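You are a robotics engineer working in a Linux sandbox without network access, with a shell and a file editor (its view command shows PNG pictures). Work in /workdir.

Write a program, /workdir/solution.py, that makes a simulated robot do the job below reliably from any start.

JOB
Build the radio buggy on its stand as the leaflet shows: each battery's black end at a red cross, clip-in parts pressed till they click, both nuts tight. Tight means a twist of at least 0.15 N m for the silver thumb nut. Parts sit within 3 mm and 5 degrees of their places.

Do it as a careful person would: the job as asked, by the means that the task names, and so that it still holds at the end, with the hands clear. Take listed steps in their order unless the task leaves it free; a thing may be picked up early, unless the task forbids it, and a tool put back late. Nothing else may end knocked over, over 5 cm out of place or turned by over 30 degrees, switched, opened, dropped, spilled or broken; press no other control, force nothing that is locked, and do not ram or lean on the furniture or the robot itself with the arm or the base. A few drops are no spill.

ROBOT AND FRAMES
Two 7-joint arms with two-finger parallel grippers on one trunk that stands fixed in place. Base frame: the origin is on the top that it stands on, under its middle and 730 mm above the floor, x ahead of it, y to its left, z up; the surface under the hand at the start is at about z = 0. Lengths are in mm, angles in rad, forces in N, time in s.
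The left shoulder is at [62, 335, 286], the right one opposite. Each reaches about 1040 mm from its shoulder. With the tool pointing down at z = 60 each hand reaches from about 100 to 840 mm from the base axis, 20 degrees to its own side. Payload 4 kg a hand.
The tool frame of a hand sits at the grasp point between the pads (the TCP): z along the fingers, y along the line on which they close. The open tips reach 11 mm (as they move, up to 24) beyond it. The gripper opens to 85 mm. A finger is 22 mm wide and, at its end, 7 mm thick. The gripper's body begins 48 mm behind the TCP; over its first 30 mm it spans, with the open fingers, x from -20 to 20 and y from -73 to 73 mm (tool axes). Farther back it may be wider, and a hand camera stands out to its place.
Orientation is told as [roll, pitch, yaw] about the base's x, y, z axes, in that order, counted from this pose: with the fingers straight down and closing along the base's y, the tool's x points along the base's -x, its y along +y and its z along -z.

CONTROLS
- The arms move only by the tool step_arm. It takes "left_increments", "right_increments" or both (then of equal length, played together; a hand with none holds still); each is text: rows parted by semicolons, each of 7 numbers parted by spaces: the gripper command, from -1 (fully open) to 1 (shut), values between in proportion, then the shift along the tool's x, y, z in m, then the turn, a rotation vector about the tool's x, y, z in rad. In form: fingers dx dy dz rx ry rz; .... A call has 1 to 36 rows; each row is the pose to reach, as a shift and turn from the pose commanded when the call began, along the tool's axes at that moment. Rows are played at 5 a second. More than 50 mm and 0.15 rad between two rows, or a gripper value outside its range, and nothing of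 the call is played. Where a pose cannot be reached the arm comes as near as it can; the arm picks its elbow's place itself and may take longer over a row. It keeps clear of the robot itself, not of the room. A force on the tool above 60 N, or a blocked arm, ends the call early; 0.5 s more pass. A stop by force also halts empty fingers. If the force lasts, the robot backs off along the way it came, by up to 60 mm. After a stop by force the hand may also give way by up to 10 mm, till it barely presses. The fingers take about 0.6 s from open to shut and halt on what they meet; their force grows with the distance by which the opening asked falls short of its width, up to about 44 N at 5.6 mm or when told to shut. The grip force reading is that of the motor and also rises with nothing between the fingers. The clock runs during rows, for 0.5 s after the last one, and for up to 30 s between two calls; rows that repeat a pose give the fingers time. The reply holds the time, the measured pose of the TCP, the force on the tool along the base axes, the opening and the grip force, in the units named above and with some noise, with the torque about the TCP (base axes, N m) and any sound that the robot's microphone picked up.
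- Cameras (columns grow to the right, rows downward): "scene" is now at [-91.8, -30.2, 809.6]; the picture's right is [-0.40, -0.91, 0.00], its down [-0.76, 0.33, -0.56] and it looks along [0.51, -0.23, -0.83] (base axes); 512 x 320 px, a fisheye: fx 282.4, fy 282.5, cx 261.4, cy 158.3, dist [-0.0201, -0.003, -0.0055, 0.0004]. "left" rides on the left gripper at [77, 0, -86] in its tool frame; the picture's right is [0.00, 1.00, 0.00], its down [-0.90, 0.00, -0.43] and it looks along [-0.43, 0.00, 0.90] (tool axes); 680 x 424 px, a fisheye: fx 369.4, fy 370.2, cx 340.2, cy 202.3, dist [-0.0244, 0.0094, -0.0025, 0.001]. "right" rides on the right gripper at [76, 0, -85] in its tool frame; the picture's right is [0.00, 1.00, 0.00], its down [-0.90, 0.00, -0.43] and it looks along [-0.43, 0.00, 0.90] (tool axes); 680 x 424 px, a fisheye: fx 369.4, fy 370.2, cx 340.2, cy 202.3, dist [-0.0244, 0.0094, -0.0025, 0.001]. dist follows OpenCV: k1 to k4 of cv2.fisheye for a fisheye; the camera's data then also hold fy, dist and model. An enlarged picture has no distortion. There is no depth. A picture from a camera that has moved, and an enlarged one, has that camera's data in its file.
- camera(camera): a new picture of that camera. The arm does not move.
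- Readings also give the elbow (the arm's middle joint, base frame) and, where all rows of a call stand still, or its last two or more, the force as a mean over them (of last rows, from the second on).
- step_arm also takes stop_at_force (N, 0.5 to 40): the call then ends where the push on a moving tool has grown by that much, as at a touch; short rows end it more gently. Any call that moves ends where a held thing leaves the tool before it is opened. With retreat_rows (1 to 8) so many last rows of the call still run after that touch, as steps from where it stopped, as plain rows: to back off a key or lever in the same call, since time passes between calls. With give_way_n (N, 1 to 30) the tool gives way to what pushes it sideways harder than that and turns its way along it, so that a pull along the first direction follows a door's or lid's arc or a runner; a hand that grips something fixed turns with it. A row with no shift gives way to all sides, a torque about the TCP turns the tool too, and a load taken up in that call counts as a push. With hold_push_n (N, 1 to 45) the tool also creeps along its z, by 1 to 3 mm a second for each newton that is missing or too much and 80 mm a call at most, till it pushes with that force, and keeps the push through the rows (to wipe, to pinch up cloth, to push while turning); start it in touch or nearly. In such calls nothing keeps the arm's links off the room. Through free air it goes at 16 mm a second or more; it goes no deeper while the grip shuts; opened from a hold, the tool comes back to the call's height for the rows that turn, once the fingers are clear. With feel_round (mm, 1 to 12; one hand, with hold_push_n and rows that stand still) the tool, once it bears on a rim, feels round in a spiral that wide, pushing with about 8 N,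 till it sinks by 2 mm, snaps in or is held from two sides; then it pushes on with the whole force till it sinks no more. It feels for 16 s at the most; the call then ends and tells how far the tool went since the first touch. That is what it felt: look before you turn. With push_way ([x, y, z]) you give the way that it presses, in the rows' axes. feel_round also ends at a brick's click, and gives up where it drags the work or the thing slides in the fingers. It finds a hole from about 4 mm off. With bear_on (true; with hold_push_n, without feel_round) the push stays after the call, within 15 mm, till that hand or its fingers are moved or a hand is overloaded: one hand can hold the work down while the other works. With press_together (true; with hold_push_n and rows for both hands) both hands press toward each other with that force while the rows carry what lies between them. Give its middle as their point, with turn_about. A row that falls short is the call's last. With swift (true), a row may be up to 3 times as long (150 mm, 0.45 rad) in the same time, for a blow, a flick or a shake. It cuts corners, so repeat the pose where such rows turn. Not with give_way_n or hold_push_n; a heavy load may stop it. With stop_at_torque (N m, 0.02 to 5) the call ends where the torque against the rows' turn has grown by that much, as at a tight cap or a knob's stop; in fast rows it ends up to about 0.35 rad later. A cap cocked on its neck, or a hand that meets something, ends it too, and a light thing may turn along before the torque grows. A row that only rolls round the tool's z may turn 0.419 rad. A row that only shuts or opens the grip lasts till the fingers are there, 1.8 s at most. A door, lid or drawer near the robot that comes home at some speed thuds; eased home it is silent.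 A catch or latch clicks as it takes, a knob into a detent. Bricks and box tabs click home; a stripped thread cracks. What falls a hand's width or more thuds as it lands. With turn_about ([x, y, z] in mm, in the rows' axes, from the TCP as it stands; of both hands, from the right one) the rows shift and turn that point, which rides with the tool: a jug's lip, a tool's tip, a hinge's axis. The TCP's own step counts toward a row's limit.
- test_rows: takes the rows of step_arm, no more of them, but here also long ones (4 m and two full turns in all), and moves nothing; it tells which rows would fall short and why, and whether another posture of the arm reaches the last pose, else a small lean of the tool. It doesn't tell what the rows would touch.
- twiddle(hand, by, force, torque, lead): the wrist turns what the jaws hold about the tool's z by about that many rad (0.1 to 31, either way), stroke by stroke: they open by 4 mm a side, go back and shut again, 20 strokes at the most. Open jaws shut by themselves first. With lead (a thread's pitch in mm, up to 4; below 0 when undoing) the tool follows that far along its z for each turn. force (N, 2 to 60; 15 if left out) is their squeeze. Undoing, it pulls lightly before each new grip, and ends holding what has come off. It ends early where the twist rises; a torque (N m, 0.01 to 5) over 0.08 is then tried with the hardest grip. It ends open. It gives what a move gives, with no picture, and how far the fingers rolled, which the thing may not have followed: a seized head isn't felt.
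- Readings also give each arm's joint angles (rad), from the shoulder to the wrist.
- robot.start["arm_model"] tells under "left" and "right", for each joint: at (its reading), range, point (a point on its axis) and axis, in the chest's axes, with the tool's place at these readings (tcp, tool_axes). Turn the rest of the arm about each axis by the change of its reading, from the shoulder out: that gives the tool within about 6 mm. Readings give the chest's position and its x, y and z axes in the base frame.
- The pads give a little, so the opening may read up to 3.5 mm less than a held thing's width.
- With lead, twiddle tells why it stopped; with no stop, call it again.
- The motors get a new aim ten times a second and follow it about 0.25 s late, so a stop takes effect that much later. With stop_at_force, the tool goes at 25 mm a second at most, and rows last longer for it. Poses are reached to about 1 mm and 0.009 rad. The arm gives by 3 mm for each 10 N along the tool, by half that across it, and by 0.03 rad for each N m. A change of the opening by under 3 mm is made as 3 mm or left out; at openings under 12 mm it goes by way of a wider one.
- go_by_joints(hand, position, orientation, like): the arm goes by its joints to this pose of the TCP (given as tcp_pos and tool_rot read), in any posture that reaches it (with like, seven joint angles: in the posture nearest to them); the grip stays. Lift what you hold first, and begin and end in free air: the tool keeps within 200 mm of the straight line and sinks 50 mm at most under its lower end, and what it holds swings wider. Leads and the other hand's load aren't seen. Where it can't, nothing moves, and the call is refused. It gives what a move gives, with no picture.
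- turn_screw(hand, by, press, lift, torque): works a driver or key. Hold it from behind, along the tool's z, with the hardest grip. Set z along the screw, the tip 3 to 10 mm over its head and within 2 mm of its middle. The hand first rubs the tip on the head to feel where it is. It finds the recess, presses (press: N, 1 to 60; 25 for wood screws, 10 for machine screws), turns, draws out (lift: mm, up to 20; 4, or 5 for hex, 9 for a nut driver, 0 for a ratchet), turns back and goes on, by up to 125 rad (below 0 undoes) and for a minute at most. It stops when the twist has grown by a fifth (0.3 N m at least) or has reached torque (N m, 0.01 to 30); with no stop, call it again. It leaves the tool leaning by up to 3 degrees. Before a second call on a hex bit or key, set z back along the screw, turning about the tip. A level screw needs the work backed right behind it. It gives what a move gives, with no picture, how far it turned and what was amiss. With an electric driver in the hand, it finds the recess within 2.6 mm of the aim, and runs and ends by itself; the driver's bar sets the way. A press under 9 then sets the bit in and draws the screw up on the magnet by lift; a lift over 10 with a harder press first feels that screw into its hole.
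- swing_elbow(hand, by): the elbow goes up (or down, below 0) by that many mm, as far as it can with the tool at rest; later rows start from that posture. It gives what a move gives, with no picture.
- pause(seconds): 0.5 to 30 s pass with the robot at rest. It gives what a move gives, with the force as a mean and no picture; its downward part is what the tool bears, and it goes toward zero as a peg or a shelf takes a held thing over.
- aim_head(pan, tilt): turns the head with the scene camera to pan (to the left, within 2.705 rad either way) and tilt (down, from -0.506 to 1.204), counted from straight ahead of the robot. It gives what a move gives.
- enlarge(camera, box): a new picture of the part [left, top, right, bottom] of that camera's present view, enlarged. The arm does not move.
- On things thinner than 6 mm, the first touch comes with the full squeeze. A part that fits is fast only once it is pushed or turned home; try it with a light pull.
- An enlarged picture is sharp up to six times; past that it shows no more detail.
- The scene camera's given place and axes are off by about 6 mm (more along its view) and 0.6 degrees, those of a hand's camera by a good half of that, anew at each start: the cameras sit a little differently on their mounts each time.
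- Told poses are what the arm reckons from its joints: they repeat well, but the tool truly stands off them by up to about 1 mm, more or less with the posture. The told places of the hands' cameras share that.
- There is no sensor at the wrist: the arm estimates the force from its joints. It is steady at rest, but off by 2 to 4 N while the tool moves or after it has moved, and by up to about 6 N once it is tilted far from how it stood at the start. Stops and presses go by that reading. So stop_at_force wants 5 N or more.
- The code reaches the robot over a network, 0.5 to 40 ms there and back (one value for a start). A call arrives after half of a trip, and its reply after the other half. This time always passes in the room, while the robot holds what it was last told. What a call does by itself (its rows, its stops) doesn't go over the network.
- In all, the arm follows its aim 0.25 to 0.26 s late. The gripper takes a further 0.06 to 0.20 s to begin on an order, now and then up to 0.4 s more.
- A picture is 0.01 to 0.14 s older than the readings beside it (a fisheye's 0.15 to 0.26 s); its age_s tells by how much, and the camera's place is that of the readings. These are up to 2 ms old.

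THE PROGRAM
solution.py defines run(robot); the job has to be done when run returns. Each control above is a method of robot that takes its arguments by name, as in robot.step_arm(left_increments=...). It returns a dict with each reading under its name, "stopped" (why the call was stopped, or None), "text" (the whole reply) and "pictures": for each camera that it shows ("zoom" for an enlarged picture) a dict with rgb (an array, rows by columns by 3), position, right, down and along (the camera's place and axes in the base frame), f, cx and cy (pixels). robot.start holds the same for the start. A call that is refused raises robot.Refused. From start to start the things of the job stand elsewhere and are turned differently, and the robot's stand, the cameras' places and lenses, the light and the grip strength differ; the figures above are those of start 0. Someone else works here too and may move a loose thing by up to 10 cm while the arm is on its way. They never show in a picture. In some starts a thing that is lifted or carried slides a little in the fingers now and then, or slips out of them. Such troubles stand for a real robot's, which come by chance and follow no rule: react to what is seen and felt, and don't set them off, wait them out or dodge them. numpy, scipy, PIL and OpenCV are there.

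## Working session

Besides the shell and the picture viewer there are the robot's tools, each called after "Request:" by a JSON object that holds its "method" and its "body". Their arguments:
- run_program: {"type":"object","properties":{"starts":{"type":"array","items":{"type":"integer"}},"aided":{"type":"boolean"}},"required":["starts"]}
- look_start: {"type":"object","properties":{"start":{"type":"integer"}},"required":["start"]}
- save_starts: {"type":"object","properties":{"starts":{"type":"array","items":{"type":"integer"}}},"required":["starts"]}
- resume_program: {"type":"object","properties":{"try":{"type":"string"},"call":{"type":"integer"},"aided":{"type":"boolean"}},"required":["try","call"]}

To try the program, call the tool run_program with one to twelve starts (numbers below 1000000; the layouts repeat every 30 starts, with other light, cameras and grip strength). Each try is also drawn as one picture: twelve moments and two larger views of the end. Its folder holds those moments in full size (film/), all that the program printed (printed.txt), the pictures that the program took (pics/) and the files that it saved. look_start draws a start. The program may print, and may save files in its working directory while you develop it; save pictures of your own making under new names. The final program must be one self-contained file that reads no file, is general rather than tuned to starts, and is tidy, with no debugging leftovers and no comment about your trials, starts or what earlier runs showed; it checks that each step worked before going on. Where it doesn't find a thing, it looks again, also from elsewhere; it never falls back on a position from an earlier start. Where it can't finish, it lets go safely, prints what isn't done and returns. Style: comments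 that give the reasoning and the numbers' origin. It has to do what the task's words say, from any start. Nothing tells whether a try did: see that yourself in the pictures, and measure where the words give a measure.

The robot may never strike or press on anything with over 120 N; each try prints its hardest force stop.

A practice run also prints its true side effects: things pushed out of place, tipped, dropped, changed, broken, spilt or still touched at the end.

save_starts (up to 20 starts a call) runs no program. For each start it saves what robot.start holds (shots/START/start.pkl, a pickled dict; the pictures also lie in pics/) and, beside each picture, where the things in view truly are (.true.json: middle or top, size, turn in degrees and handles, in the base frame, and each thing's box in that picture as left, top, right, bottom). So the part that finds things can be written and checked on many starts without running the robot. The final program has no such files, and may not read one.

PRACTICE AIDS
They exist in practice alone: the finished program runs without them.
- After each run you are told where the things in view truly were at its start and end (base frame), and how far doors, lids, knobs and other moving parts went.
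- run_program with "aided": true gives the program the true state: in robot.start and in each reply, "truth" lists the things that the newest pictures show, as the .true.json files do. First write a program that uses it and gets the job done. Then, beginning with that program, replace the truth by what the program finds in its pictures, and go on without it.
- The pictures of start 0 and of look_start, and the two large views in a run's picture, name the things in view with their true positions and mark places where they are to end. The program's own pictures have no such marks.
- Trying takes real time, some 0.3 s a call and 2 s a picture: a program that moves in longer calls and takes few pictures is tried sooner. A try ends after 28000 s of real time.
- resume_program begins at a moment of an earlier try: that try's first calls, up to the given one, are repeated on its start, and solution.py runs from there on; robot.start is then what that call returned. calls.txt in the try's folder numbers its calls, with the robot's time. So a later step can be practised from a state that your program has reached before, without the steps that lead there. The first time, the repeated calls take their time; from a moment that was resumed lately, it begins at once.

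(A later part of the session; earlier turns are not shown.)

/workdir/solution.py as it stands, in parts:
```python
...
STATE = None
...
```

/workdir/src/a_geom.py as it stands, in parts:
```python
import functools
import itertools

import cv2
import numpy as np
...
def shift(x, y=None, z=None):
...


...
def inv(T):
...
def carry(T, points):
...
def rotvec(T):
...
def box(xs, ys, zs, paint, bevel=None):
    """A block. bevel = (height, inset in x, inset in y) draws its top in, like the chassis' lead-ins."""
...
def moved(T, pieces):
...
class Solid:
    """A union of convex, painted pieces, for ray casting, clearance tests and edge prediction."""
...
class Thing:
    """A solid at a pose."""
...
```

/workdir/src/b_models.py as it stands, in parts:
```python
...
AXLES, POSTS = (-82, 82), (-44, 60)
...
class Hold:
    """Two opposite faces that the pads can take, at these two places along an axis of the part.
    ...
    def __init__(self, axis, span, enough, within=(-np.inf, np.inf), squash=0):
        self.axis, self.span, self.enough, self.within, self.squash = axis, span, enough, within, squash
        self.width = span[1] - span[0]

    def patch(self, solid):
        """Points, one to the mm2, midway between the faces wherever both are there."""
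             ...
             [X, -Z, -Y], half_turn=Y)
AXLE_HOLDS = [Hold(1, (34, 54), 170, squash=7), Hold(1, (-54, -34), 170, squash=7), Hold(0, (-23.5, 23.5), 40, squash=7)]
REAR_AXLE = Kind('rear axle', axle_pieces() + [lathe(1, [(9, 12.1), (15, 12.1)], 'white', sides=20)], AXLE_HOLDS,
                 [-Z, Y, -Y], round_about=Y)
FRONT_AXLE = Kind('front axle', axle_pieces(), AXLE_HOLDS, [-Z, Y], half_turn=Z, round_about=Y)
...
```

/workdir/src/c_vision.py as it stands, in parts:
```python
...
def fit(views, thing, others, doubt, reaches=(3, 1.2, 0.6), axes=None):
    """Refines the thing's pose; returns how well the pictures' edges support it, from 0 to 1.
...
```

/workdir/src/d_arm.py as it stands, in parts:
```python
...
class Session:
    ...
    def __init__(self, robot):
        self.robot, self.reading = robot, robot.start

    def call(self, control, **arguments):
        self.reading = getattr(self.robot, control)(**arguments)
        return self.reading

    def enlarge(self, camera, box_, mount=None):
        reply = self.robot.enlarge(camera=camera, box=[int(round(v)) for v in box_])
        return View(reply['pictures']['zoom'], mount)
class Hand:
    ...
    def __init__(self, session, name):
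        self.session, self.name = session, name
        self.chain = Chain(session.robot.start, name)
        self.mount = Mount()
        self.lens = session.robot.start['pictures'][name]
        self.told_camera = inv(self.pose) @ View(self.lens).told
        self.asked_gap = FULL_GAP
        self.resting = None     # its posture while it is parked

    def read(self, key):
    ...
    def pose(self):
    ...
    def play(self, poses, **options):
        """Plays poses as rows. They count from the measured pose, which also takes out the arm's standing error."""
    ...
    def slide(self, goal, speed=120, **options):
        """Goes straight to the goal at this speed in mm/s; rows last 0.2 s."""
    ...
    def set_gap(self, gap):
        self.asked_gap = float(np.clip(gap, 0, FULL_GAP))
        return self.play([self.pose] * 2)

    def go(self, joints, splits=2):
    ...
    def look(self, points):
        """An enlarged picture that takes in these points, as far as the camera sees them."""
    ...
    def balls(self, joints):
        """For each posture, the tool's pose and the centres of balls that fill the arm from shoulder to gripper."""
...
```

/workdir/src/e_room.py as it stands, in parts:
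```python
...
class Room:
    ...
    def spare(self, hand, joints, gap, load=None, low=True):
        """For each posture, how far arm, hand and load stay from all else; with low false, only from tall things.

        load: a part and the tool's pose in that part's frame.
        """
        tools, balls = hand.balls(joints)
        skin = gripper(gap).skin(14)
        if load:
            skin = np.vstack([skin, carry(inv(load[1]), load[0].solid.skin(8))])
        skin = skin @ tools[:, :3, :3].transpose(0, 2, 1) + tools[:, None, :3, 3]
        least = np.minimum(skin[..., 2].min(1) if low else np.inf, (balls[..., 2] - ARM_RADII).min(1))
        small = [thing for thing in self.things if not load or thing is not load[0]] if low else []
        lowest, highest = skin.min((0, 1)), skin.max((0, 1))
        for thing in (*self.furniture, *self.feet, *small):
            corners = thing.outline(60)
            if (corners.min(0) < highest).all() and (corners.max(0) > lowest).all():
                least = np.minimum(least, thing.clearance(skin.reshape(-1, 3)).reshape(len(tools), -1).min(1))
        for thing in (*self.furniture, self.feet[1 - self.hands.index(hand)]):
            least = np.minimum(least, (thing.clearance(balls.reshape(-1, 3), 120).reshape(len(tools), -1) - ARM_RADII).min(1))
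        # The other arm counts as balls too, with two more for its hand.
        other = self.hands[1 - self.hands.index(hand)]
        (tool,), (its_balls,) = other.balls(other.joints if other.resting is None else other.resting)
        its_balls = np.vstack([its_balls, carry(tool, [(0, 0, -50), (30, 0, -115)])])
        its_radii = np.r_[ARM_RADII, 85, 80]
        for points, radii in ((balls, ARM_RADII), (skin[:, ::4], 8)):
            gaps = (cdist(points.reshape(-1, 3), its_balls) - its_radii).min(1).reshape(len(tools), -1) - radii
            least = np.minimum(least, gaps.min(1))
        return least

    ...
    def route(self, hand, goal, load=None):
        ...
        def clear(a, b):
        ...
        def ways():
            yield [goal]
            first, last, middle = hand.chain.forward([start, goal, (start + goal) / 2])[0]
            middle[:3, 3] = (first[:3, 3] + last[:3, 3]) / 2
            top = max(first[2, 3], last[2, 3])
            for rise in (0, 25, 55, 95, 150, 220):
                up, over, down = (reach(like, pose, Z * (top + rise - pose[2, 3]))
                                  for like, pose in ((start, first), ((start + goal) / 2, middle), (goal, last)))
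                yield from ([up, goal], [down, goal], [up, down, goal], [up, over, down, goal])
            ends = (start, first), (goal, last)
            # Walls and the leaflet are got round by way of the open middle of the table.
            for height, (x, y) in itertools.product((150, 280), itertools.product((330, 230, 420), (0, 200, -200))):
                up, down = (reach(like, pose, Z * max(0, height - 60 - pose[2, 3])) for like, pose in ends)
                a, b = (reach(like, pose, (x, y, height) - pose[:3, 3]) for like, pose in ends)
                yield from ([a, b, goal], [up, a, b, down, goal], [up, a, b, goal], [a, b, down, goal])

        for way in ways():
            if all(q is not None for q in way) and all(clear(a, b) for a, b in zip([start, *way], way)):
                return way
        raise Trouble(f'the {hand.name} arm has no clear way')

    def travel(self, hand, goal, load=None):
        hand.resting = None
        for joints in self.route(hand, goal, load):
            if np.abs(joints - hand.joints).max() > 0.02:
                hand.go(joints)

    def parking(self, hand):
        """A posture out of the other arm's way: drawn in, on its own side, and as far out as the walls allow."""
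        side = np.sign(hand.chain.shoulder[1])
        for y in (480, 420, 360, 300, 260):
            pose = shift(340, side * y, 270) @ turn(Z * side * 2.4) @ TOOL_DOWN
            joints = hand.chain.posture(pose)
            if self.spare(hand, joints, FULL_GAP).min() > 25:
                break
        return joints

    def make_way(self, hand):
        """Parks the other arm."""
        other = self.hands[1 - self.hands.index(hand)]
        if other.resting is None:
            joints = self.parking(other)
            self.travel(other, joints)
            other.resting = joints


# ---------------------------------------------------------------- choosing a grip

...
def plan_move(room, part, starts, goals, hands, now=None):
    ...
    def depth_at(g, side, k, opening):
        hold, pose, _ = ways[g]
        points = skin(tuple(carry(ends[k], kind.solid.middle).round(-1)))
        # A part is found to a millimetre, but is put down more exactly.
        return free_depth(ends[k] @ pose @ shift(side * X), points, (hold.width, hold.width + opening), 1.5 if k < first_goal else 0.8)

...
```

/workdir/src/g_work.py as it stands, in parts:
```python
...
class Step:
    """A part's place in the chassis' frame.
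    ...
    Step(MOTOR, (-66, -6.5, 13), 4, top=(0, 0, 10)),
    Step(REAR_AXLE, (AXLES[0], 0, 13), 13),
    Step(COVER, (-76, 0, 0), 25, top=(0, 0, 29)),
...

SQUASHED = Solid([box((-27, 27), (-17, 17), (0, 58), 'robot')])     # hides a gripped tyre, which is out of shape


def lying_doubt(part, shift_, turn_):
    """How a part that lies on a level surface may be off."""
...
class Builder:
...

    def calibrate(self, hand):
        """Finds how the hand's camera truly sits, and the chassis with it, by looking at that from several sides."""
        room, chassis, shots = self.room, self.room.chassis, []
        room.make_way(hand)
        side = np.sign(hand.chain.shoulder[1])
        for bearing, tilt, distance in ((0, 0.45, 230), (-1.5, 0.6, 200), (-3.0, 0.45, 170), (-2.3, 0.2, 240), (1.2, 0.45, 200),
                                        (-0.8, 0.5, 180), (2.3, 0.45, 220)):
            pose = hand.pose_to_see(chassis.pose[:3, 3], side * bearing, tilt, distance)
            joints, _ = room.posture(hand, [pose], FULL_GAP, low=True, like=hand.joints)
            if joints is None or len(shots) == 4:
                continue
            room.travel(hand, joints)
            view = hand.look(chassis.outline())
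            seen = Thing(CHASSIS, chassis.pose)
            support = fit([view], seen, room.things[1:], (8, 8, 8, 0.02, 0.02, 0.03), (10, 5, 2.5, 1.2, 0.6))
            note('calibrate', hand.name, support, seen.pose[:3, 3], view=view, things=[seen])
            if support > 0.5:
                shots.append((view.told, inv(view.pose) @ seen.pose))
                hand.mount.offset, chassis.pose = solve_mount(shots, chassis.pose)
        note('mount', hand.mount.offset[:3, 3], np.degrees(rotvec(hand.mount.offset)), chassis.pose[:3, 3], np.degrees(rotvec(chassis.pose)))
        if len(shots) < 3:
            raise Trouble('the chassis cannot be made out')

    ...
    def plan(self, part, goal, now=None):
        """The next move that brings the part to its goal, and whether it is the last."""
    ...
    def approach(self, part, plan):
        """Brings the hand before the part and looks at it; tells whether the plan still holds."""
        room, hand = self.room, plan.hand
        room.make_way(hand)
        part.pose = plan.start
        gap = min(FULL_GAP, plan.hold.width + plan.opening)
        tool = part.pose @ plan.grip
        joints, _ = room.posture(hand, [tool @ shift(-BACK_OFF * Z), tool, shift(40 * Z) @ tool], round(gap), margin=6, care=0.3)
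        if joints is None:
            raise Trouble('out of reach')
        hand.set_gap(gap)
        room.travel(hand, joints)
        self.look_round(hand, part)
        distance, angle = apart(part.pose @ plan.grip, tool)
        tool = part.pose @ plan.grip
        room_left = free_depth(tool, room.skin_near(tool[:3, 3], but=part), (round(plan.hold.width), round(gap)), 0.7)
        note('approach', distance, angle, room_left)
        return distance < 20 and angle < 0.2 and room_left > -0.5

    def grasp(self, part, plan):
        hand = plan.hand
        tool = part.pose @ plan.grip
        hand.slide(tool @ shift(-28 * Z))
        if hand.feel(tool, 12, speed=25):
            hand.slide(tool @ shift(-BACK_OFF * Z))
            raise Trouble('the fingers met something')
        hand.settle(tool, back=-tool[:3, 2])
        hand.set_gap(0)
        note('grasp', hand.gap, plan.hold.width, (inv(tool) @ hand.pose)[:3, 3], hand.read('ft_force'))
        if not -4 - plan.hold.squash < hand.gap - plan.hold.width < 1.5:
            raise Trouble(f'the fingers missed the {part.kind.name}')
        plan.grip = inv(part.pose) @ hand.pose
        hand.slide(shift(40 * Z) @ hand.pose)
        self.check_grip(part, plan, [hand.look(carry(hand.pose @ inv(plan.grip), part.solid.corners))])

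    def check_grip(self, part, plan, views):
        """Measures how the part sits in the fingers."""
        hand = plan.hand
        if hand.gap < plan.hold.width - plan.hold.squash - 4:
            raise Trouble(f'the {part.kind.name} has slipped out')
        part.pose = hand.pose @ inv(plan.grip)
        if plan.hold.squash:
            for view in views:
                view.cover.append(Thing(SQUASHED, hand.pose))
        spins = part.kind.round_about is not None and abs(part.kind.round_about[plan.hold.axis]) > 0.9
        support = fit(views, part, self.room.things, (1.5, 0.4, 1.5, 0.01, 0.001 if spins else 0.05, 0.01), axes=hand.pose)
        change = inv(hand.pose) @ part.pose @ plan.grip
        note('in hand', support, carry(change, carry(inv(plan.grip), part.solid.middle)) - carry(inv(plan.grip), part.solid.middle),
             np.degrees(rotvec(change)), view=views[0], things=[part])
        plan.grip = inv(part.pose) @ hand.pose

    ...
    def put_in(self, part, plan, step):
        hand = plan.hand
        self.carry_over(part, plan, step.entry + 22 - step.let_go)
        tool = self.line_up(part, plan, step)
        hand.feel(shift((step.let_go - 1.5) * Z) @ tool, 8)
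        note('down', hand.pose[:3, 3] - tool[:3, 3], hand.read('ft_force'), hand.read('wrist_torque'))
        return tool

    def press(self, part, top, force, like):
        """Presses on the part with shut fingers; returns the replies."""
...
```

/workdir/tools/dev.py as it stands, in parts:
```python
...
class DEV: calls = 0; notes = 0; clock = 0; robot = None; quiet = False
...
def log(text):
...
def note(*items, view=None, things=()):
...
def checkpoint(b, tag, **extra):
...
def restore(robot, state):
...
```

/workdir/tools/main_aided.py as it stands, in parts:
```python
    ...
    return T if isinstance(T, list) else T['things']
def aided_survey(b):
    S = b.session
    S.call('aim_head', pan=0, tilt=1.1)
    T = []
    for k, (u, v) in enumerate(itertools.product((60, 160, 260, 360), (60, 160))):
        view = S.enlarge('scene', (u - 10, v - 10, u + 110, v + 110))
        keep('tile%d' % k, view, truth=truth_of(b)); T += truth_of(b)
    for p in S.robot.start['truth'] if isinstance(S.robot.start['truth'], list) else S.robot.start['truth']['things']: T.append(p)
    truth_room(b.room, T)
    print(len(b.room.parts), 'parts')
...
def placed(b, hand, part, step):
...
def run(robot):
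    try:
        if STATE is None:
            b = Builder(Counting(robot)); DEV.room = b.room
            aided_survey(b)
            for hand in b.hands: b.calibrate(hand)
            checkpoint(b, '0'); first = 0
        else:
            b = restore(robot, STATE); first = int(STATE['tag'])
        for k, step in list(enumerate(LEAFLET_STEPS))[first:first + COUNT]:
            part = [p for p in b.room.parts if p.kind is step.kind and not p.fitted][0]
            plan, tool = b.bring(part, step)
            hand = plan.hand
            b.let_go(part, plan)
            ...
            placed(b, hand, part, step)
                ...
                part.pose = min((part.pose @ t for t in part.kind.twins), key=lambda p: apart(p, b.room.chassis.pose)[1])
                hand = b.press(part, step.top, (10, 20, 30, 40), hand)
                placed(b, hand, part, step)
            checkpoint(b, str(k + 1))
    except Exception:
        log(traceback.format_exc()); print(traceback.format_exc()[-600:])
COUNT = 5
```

View /workdir/view/a.png

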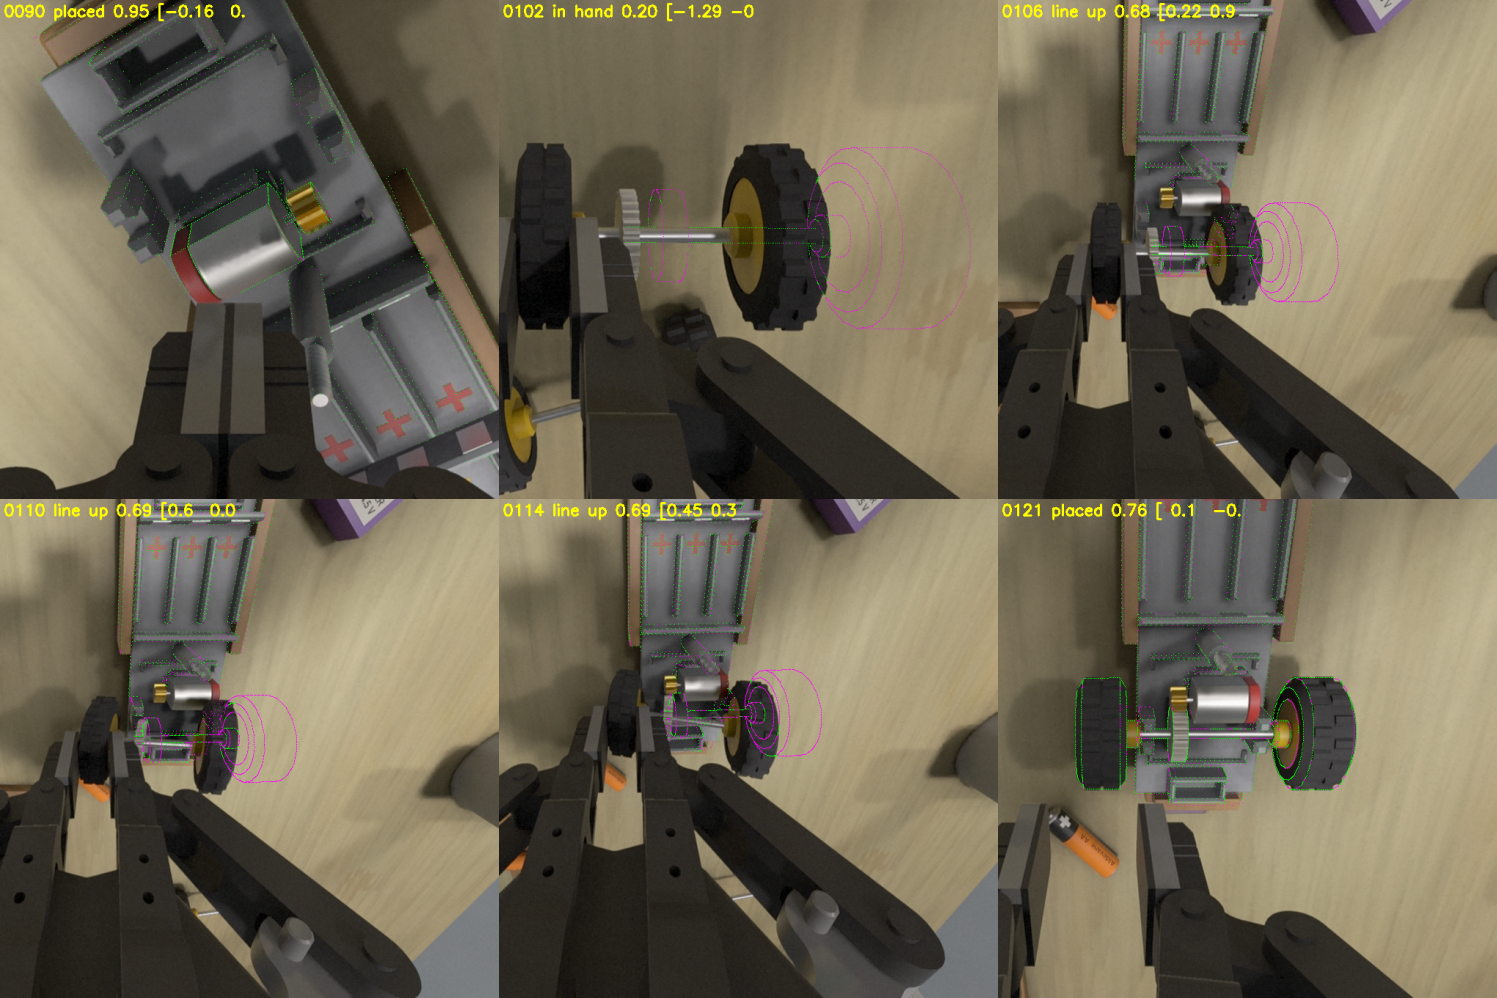

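```bash
cd /workdir && python3 - <<'E'
s=open('src/b_models.py').read()
s=s.replace("AXLE_HOLDS = [Hold(1, (34, 54), 170, squash=7), Hold(1, (-54, -34), 170, squash=7), Hold(0, (-23.5, 23.5), 40, squash=7)]",
"# A squeezed tyre takes the whole axle out of shape. Across the tread that does no harm; across its width it would.\nAXLE_HOLDS = [Hold(0, (-23.5, 23.5), 70, squash=10)]")
open('src/b_models.py','w').write(s)

s=open('src/d_arm.py').read()
s=s.replace("self.resting = None     # its posture while it is parked","self.resting = self.joints      # its posture while the other arm works")
s=s.replace('''        self.robot, self.reading = robot, robot.start

    def call(self, control, **arguments):
        self.reading = getattr(self.robot, control)(**arguments)
''','''        self.robot, self.reading = robot, robot.start
        self.sounds = []

    def call(self, control, **arguments):
        self.reading = getattr(self.robot, control)(**arguments)
        for line in re.findall(r'heard: (.*)', self.reading['text']):
            self.sounds += re.findall(r'snap|click|pop|thud|crack', line)
''')
open('src/d_arm.py','w').write(s)
s=open('src/a_geom.py').read()
s=s.replace("import itertools\n","import itertools\nimport re\n")
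open('src/a_geom.py','w').write(s)

s=open('src/e_room.py').read()
s=s.replace("other.balls(other.joints if other.resting is None else other.resting)","other.balls(other.resting)")
s=s.replace("        hand.resting = None\n","")
a=s.index("    def make_way(self, hand):"); b=s.index("# ---------------------------------------------------------------- choosing a grip")
s=s[:a]+'''    def make_way(self, hand):
        """Parks the other arm."""
        other = self.hands[1 - self.hands.index(hand)]
        if np.abs(other.joints - other.resting).max() > 0.1:
            self.travel(other, other.resting)


'''+s[b:]
s=s.replace('''                yield from ([a, b, goal], [up, a, b, down, goal], [up, a, b, goal], [a, b, down, goal])
''','''                yield from ([a, b, goal], [up, a, b, down, goal], [up, a, b, goal], [a, b, down, goal])
            yield grown()

        def grown():
            """Two trees of clear moves that grow from both ends, towards random postures, until they meet."""
            dice, trees = np.random.default_rng(0), ([[start]], [[goal]])
            for k in range(1500):
                aim = np.clip(start + dice.random() * (goal - start) + dice.normal(0, 0.6, 7), *(0.93 * hand.chain.limit.T))
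                tips = []
                for tree in trees[::1 if k % 2 else -1]:
                    path = min(tree, key=lambda path: np.linalg.norm(path[-1] - aim))
                    far = np.linalg.norm(aim - path[-1])
                    step = aim if tips and clear(path[-1], aim) else path[-1] + (aim - path[-1]) * min(1, 0.35 / far)
                    if not clear(path[-1], step):
                        break
                    tree.append(path + [step])
                    if step is aim:
                        return straightened(trees[0][-1] + trees[1][-1][-2::-1])
                    aim = step
                    tips.append(step)
            return [None]

        def straightened(path):
            furthest = next(k for k in range(len(path) - 1, 0, -1) if k == 1 or clear(path[0], path[k]))
            return [path[furthest]] + (straightened(path[furthest:]) if furthest < len(path) - 1 else [])
''')
open('src/e_room.py','w').write(s)

s=open('src/g_work.py').read()
s=s.replace('''SQUASHED = Solid([box((-27, 27), (-17, 17), (0, 58), 'robot')])     # hides a gripped tyre, which is out of shape


''','')
a=s.index("        part.pose = hand.pose @ inv(plan.grip)\n        if plan.hold.squash:"); b=s.index("        change = inv(hand.pose) @ part.pose @ plan.grip")
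s=s[:a]+'''        held = Thing(part.solid, hand.pose @ inv(plan.grip))
        if plan.hold.squash:
            held.solid = Solid(moved(np.diag(1 + np.eye(4)[plan.hold.axis] * (hand.gap / plan.hold.width - 1)), part.solid.pieces))
        spins = part.kind.round_about is not None and abs(part.kind.round_about[plan.hold.axis]) > 0.9
        support = fit(views, held, [t for t in self.room.things if t is not part], (1.0, 0.4, 1.0, 0.01, 0.001 if spins else 0.05, 0.01), axes=hand.pose)
        part.pose = held.pose
'''+s[b:]
s=s.replace("np.degrees(rotvec(change)), view=views[0], things=[part])","np.degrees(rotvec(change)), view=views[0], things=[held])")
s=s.replace('''        return tool

    def press''','''        if step.top is not None and not step.let_go:
            for f in (8, 15, 25):
                hand.play([hand.pose] * 6, hold_push_n=f, push_way=(-hand.pose[2, :3]).tolist())
                note('pushed', f, hand.pose[:3, 3] - tool[:3, 3], hand.read('ft_force'))
            hand.play([shift(7 * Z) @ hand.pose] * 2)
            note('eased', hand.pose[:3, 3] - tool[:3, 3], hand.read('ft_force'))
        return tool

    def press''')
s=s.replace("Step(REAR_AXLE, (AXLES[0], 0, 13), 13)","Step(REAR_AXLE, (AXLES[0], 0, 13), 10)")
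s=s.replace('''    def calibrate(self, hand):''','''    def park(self):
        for hand in self.hands:
            joints = self.room.parking(hand)
            self.room.travel(hand, joints)
            hand.resting = joints

    def calibrate(self, hand):''')
open('src/g_work.py','w').write(s)
s=open('tools/main_aided.py').read()
s=s.replace("            aided_survey(b)\n","            aided_survey(b); b.park()\n")
s=s.replace("(10, 20, 30, 40)","(15, 35)")
s=s.replace("            checkpoint(b, str(k + 1))","""            if step.kind in (REAR_AXLE, FRONT_AXLE):
                part.pose = b.room.chassis.pose @ step.place
                for y in (-44, 44): hand = b.press(part, (0, y, 23.5), (10, 20), hand)
                placed(b, hand, part, step)
            checkpoint(b, str(k + 1))""")
open('tools/main_aided.py','w').write(s)
E
sed -i 's/print(traceback.format_exc()\[-600:\])/print(traceback.format_exc()[-150:])/' tools/main_aided.py
python3 tools/t_plan.py 0 | head -6; tools/mk.sh tools/main_aided.py
```

```text
start 0 15
  motor          NONE [392. 183.   8.] 2.7s
  rear axle      right cost 1.35 ax 0 open 14 lean  0  0 tip [-82.  -39.9   9.4] cam [ 0. -1.  0.] 1.1s
  gearbox cover  left  cost 0.64 ax 0 open 14 lean  0  0 tip [-76.   16.   14.3] cam [ 0. -1.  0.] 2.0s
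  front axle     right cost 1.43 ax 0 open 14 lean  0  0 tip [82.  39.9  9.4] cam [0. 1. 0.] 2.4s
  axle clamp     left  cost 0.72 ax 0 open 14 lean  0  0 tip [82.  16.  10.8] cam [ 0. -1.  0.] 2.1s
```

Request:
{"method": "run_program", "body": {"starts": [0], "aided": true}}

```text
start 0: the program ran to its end; ended at 206 s after 104 calls; force stops 0; side effects: buggy rear is still touched; picture: runs/015_start0/film.png
truly, at the start (base frame, mm): geared rear axle middle [190.0, 74.0, 24.0], turned -95.0 degrees; plain front axle middle [224.0, 175.0, 24.0], turned -74.0 degrees; buggy body middle [208.0, -493.0, 16.0], turned 37.0 degrees; toy motor middle [392.0, 183.0, 8.0], turned -114.0 degrees; gearbox cover middle [401.0, 287.0, 14.0], turned 111.0 degrees; axle clamp middle [540.0, 205.0, 11.0], turned -139.0 degrees; orange battery middle [449.0, 225.0, 7.0], turned -21.0 degrees; orange battery middle [454.0, 120.0, 17.0], turned -178.0 degrees; orange battery middle [368.0, 13.0, 7.0], turned -48.0 degrees; radio receiver middle [221.0, -185.0, 9.0], turned 48.0 degrees; buggy bumper middle [382.0, -263.0, 7.0], turned 176.0 degrees; silver thumb nut middle [364.0, -358.0, 14.0], turned 43.0 degrees; silver thumb nut middle [545.0, -434.0, 14.0], turned -92.0 degrees; buggy aerial middle [450.0, -445.0, 58.0], turned -90.0 degrees; buggy wing middle [509.0, -514.0, 12.0], turned 87.0 degrees; buggy leaflet middle [604.0, -147.0, 133.0], turned -88.0 degrees
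truly, at the end (base frame, mm): geared rear axle middle [191.0, 74.0, 24.0], turned -95.0 degrees; plain front axle middle [224.0, 175.0, 24.0], turned -74.0 degrees; buggy body middle [208.0, -493.0, 16.0], turned 37.0 degrees; toy motor middle [309.0, -84.0, 45.0], turned -89.0 degrees; gearbox cover middle [401.0, 287.0, 14.0], turned 111.0 degrees; axle clamp middle [540.0, 205.0, 11.0], turned -139.0 degrees; orange battery middle [449.0, 225.0, 7.0], turned -21.0 degrees; orange battery middle [454.0, 120.0, 17.0], turned -178.0 degrees; orange battery middle [368.0, 13.0, 7.0], turned -48.0 degrees; radio receiver middle [221.0, -185.0, 9.0], turned 48.0 degrees; buggy bumper middle [382.0, -263.0, 7.0], turned 176.0 degrees; silver thumb nut middle [364.0, -358.0, 14.0], turned 43.0 degrees; silver thumb nut middle [545.0, -434.0, 14.0], turned -92.0 degrees; buggy aerial middle [450.0, -445.0, 58.0], turned -90.0 degrees; buggy wing middle [509.0, -514.0, 12.0], turned 87.0 degrees; buggy chassis middle [310.0, -150.0, 54.0], turned -90.0 degrees
15 parts
"solution.py", line 1310, in grasp
    raise Trouble(f'the fingers missed the {part.kind.name}')
<run_path>.Trouble: the fingers missed the rear axle
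```

```bash
cd /workdir; cat > tools/lg.sh <<'E'
#!/bin/bash
grep -v -E "went|calibrate|REFUSED" /workdir/runs/$1*/log.txt | sed -e 's/stopped in row \([0-9]*\) (.* hand): the force on the tool changed by as much as was asked.*/FORCE STOP/' -e 's/  */ /g' | cut -c1-${2:-170}
E
chmod +x tools/lg.sh; tools/lg.sh 015 | tail -n +14
```

```text
 60 138.3 in hand 0.96 [0.16 0.04 1.48] [0.04 0.76 0.07]
 64 151.0 in hand 0.93 [-0.78 0.02 0.95] [ 0.06 -1.2 0.05]
 64 151.0 line up 0.87 [-0.76 0.14 0.53] [-0.35 -0.16 10.21] [-0.29 1.12 -0.35]
 68 154.6 in hand 0.89 [-0.28 0.04 0.15] [ 0.04 -0.69 -0.13]
 68 154.6 line up 0.87 [-0.59 0.05 0.42] [-0.34 -0.4 7.01] [-0.2 0.77 0.25]
 72 158.2 in hand 0.91 [ 0.17 -0.05 -0.05] [0.08 0.71 0.11]
 72 158.2 line up 0.85 [-0.49 -0.04 0.53] [0.64 0.13 6.68] [ 0.3 -0.53 0.06]
 76 163.5 down [ 0.44 1.04 -0.05] [0.4 2.1 2.5] [0.27 0.15 0.18]
 77 165.3 pushed 8 [ 0.54 1.04 -0.35] [0.2 1.8 7.5]
 78 167.0 <step_arm> heard: snap
 78 167.0 pushed 15 [ 0.64 1.64 -1.25] [ 0. 1.9 13.4]
 79 168.7 pushed 25 [ 0.64 1.64 -1.45] [-0.7 -0.4 25.1]
 80 169.7 eased [ 0.64 1.64 -1.35] [0.2 1.8 6.5]
 83 172.7 placed 0.87 [0.09 0.32 0.19] [ 0.73 -1.06 -1.22]
 88 182.9 <step_arm> FORCE STOP
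 88 182.9 touch [-0.82 0.03 0.03] [0.5 0. 1.1]
 89 184.6 pressed 15 [-0.62 0.13 -0.17] [-1.3 -2. 15.2]
 90 186.4 pressed 35 [-0.52 0.33 -0.27] [-4.2 -5.1 34.7]
 92 187.5 placed 0.93 [-0.08 0.09 -0.15] [-0.66 0.16 0.82]
CHECKPOINT 1 call 93 cpu 17
 93 188.7 plan rear axle right 1.35 True 0.00 0.00
 97 197.2 look rear axle 0.75 [-0.75 0.38 0.16] [0.04 0.18 0.18]
 97 197.2 approach 0.80 0.00 19.10
 103 205.6 grasp 31.60 47.00 [0.44 0.04 0.22] [-0.1 -0.4 0.7]
Traceback (most recent call last):
 File "solution.py", line 1545, in run
 plan, tool = b.bring(part, step)
 ~~~~~~~^^^^^^^^^^^^
 File "solution.py", line 1420, in bring
 self.grasp(part, plan)
 ~~~~~~~~~~^^^^^^^^^^^^
 File "solution.py", line 1310, in grasp
 raise Trouble(f'the fingers missed the {part.kind.name}')
<run_path>.Trouble: the fingers missed the rear axle
```

```bash
cd /workdir && cat > tools/probe.py <<'E'
def run(robot):
    b = restore(robot, STATE); hand = b.hands[1]; room = b.room; DEV.calls = 102
    for g in (46, 43, 40, 37, 34, 31, 0, 51, 41):
        hand.set_gap(g); hand.play([hand.pose] * 3)
        note('ask', g, hand.gap, hand.read('gripper_force'), hand.read('ft_force'), hand.pose[:3, 3])
    hand.slide(shift(40 * Z) @ hand.pose)
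    pts = carry(hand.pose, list(itertools.product((-70, 70), (-30, 30), (-10, 40))))
    note('held', hand.gap, view=hand.look(pts))
    b.session.call('pause', seconds=15)
    note('held', hand.gap, view=hand.look(pts))
E
tools/mk.sh tools/probe.py runs/015_start0/state_1.pkl
```

```text
resume at call 93
```

Request:
{"method": "resume_program", "body": {"try": "015_start0", "call": 102}}

```text
start 0: the program ran to its end; ended at 243 s after 22 calls; force stops 0; side effects: buggy rear is still touched; picture: runs/016_start0/film.png
truly, at the start (base frame, mm): geared rear axle middle [190.0, 74.0, 24.0], turned -95.0 degrees; plain front axle middle [224.0, 175.0, 24.0], turned -74.0 degrees; buggy body middle [208.0, -493.0, 16.0], turned 37.0 degrees; toy motor middle [392.0, 183.0, 8.0], turned -114.0 degrees; gearbox cover middle [401.0, 287.0, 14.0], turned 111.0 degrees; axle clamp middle [540.0, 205.0, 11.0], turned -139.0 degrees; orange battery middle [449.0, 225.0, 7.0], turned -21.0 degrees; orange battery middle [454.0, 120.0, 17.0], turned -178.0 degrees; orange battery middle [368.0, 13.0, 7.0], turned -48.0 degrees; radio receiver middle [221.0, -185.0, 9.0], turned 48.0 degrees; buggy bumper middle [382.0, -263.0, 7.0], turned 176.0 degrees; silver thumb nut middle [364.0, -358.0, 14.0], turned 43.0 degrees; silver thumb nut middle [545.0, -434.0, 14.0], turned -92.0 degrees; buggy aerial middle [450.0, -445.0, 58.0], turned -90.0 degrees; buggy wing middle [509.0, -514.0, 12.0], turned 87.0 degrees; buggy leaflet middle [604.0, -147.0, 133.0], turned -88.0 degrees
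truly, at the end (base frame, mm): geared rear axle middle [191.0, 74.0, 63.0], turned -95.0 degrees; plain front axle middle [224.0, 175.0, 24.0], turned -74.0 degrees; buggy body middle [208.0, -493.0, 16.0], turned 37.0 degrees; toy motor middle [308.0, -84.0, 45.0], turned -90.0 degrees; gearbox cover middle [401.0, 287.0, 14.0], turned 111.0 degrees; axle clamp middle [540.0, 205.0, 11.0], turned -139.0 degrees; orange battery middle [449.0, 225.0, 7.0], turned -21.0 degrees; orange battery middle [454.0, 120.0, 17.0], turned -178.0 degrees; orange battery middle [368.0, 13.0, 7.0], turned -48.0 degrees; radio receiver middle [221.0, -185.0, 9.0], turned 48.0 degrees; buggy bumper middle [382.0, -263.0, 7.0], turned 176.0 degrees; silver thumb nut middle [364.0, -358.0, 14.0], turned 43.0 degrees; silver thumb nut middle [545.0, -434.0, 14.0], turned -92.0 degrees; buggy aerial middle [450.0, -445.0, 58.0], turned -90.0 degrees; buggy wing middle [509.0, -514.0, 12.0], turned 87.0 degrees; buggy chassis middle [310.0, -150.0, 54.0], turned -90.0 degrees
```

```bash
cd /workdir && tools/lg.sh 016; python3 tools/shown.py 016
```

```text
 104 206.2 ask 46 46.00 1.0 [ 0.5 -1.3 0.2] [148.9 77.7 42.5]
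 106 208.5 ask 43 42.00 3.7 [-0.4 -0.4 0.9] [148.8 77.8 42.1]
 108 210.8 ask 40 40.40 4.6 [-0.2 -0.4 0.8] [148.8 77.8 42.2]
 109 212.1 <step_arm> stopped in row 2 (right hand): the held thing left the tool; the commanded pose is now the measured one
 110 213.3 <step_arm> stopped in row 3 (right hand): the held thing left the tool; the commanded pose is now the measured one
 110 213.3 ask 37 39.20 18.9 [ 0.8 -1.9 -0.3] [148.9 77.9 42.3]
 112 215.8 ask 34 36.40 11.9 [ 1.2 -1.8 0.3] [148.8 78. 42.6]
 114 218.6 ask 31 34.40 17.6 [ 1.1 -1.1 0.3] [148.8 78. 42.8]
 116 220.9 ask 0 31.60 41.0 [ 1.1 -1.7 2.9] [148.8 77.9 42.9]
 118 223.5 ask 51 51.60 0.2 [ 0.3 -0.9 0.7] [148.6 78. 41.9]
 119 225.2 <step_arm> stopped in row 2 (right hand): the held thing left the tool; the commanded pose is now the measured one
 120 226.3 <step_arm> stopped in row 3 (right hand): the held thing left the tool; the commanded pose is now the measured one
 120 226.3 ask 41 43.20 2.6 [ 0.9 -1.6 -0.7] [148.4 78.1 42.4]
 122 227.4 held 40.80
 124 243.1 held 40.40
```

View /workdir/view/a.png

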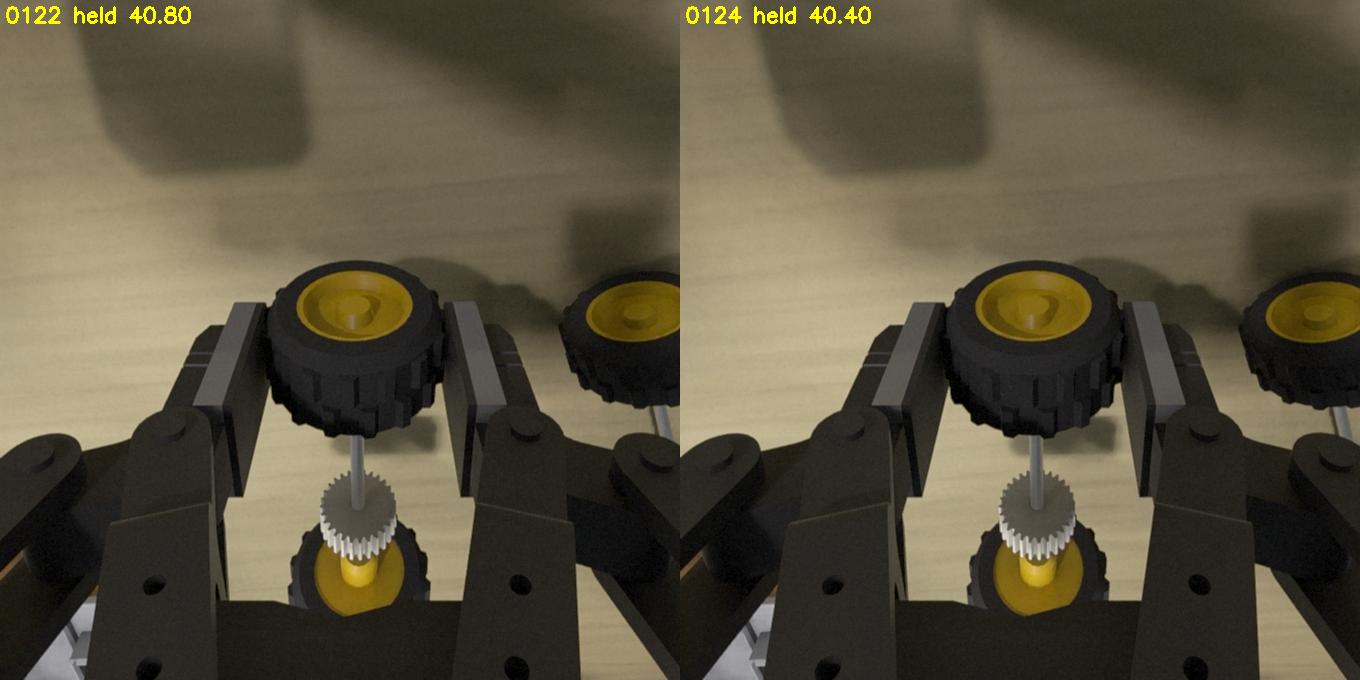

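```bash
cd /workdir && python3 - <<'E'
s=open('src/b_models.py').read()
s=s.replace("Hold(0, (-23.5, 23.5), 70, squash=10)]","Hold(0, (-23.5, 23.5), 80, squash=15.5)]")
s=s.replace("        self.width = span[1] - span[0]\n","        self.width = span[1] - span[0]\n        self.gap = self.width - squash\n")
open('src/b_models.py','w').write(s)
s=open('src/e_room.py').read()
s=s.replace("points, (hold.width, hold.width + opening), 1.5 if","points, (hold.gap, hold.width + opening), 1.5 if")
open('src/e_room.py','w').write(s)
s=open('src/d_arm.py').read()
s=s.replace('''        return self.play([self.pose] * 2)
''','''        # Rubber that gives in the grip is taken for a lost part, which ends the call early.
        for _ in range(3):
            if not self.play([self.pose] * 2)['stopped']:
                break
''')
open('src/d_arm.py','w').write(s)
s=open('src/g_work.py').read()
s=s.replace("if not -4 - plan.hold.squash < hand.gap - plan.hold.width < 1.5:","if not plan.hold.gap - 4 < hand.gap < plan.hold.width + 1.5:")
s=s.replace("if hand.gap < plan.hold.width - plan.hold.squash - 4:","if hand.gap < plan.hold.gap - 4:")
s=s.replace("(round(plan.hold.width), round(gap))","(round(plan.hold.gap), round(gap))")
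open('src/g_work.py','w').write(s)
E
tools/mk.sh tools/main_aided.py runs/015_start0/state_1.pkl
```

```text
resume at call 93
```

Request:
{"method": "resume_program", "body": {"try": "015_start0", "call": 93, "aided": true}}

```text
start 0: the program ran to its end; ended at 520 s after 226 calls; force stops 0; side effects: none; picture: runs/017_start0/film.png
truly, at the start (base frame, mm): geared rear axle middle [190.0, 74.0, 24.0], turned -95.0 degrees; plain front axle middle [224.0, 175.0, 24.0], turned -74.0 degrees; buggy body middle [208.0, -493.0, 16.0], turned 37.0 degrees; toy motor middle [392.0, 183.0, 8.0], turned -114.0 degrees; gearbox cover middle [401.0, 287.0, 14.0], turned 111.0 degrees; axle clamp middle [540.0, 205.0, 11.0], turned -139.0 degrees; orange battery middle [449.0, 225.0, 7.0], turned -21.0 degrees; orange battery middle [454.0, 120.0, 17.0], turned -178.0 degrees; orange battery middle [368.0, 13.0, 7.0], turned -48.0 degrees; radio receiver middle [221.0, -185.0, 9.0], turned 48.0 degrees; buggy bumper middle [382.0, -263.0, 7.0], turned 176.0 degrees; silver thumb nut middle [364.0, -358.0, 14.0], turned 43.0 degrees; silver thumb nut middle [545.0, -434.0, 14.0], turned -92.0 degrees; buggy aerial middle [450.0, -445.0, 58.0], turned -90.0 degrees; buggy wing middle [509.0, -514.0, 12.0], turned 87.0 degrees; buggy leaflet middle [604.0, -147.0, 133.0], turned -88.0 degrees
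truly, at the end (base frame, mm): geared rear axle middle [316.0, -68.0, 49.0], turned -88.0 degrees; plain front axle middle [255.0, -235.0, 43.0], turned 100.0 degrees; buggy body middle [208.0, -493.0, 16.0], turned 37.0 degrees; toy motor middle [308.0, -84.0, 45.0], turned -89.0 degrees; gearbox cover middle [313.0, -75.0, 51.0], turned -90.0 degrees; axle clamp middle [374.0, -215.0, 11.0], turned -75.0 degrees; orange battery middle [293.0, -142.0, 39.0], turned -91.0 degrees; orange battery middle [454.0, 120.0, 17.0], turned -178.0 degrees; orange battery middle [368.0, 13.0, 7.0], turned -48.0 degrees; radio receiver middle [210.0, -172.0, 9.0], turned 48.0 degrees; buggy bumper middle [383.0, -263.0, 7.0], turned 176.0 degrees; silver thumb nut middle [364.0, -358.0, 14.0], turned 43.0 degrees; silver thumb nut middle [545.0, -434.0, 14.0], turned -92.0 degrees; buggy aerial middle [450.0, -445.0, 58.0], turned -90.0 degrees; buggy wing middle [509.0, -514.0, 12.0], turned 87.0 degrees; buggy chassis middle [310.0, -150.0, 54.0], turned -90.0 degrees
```

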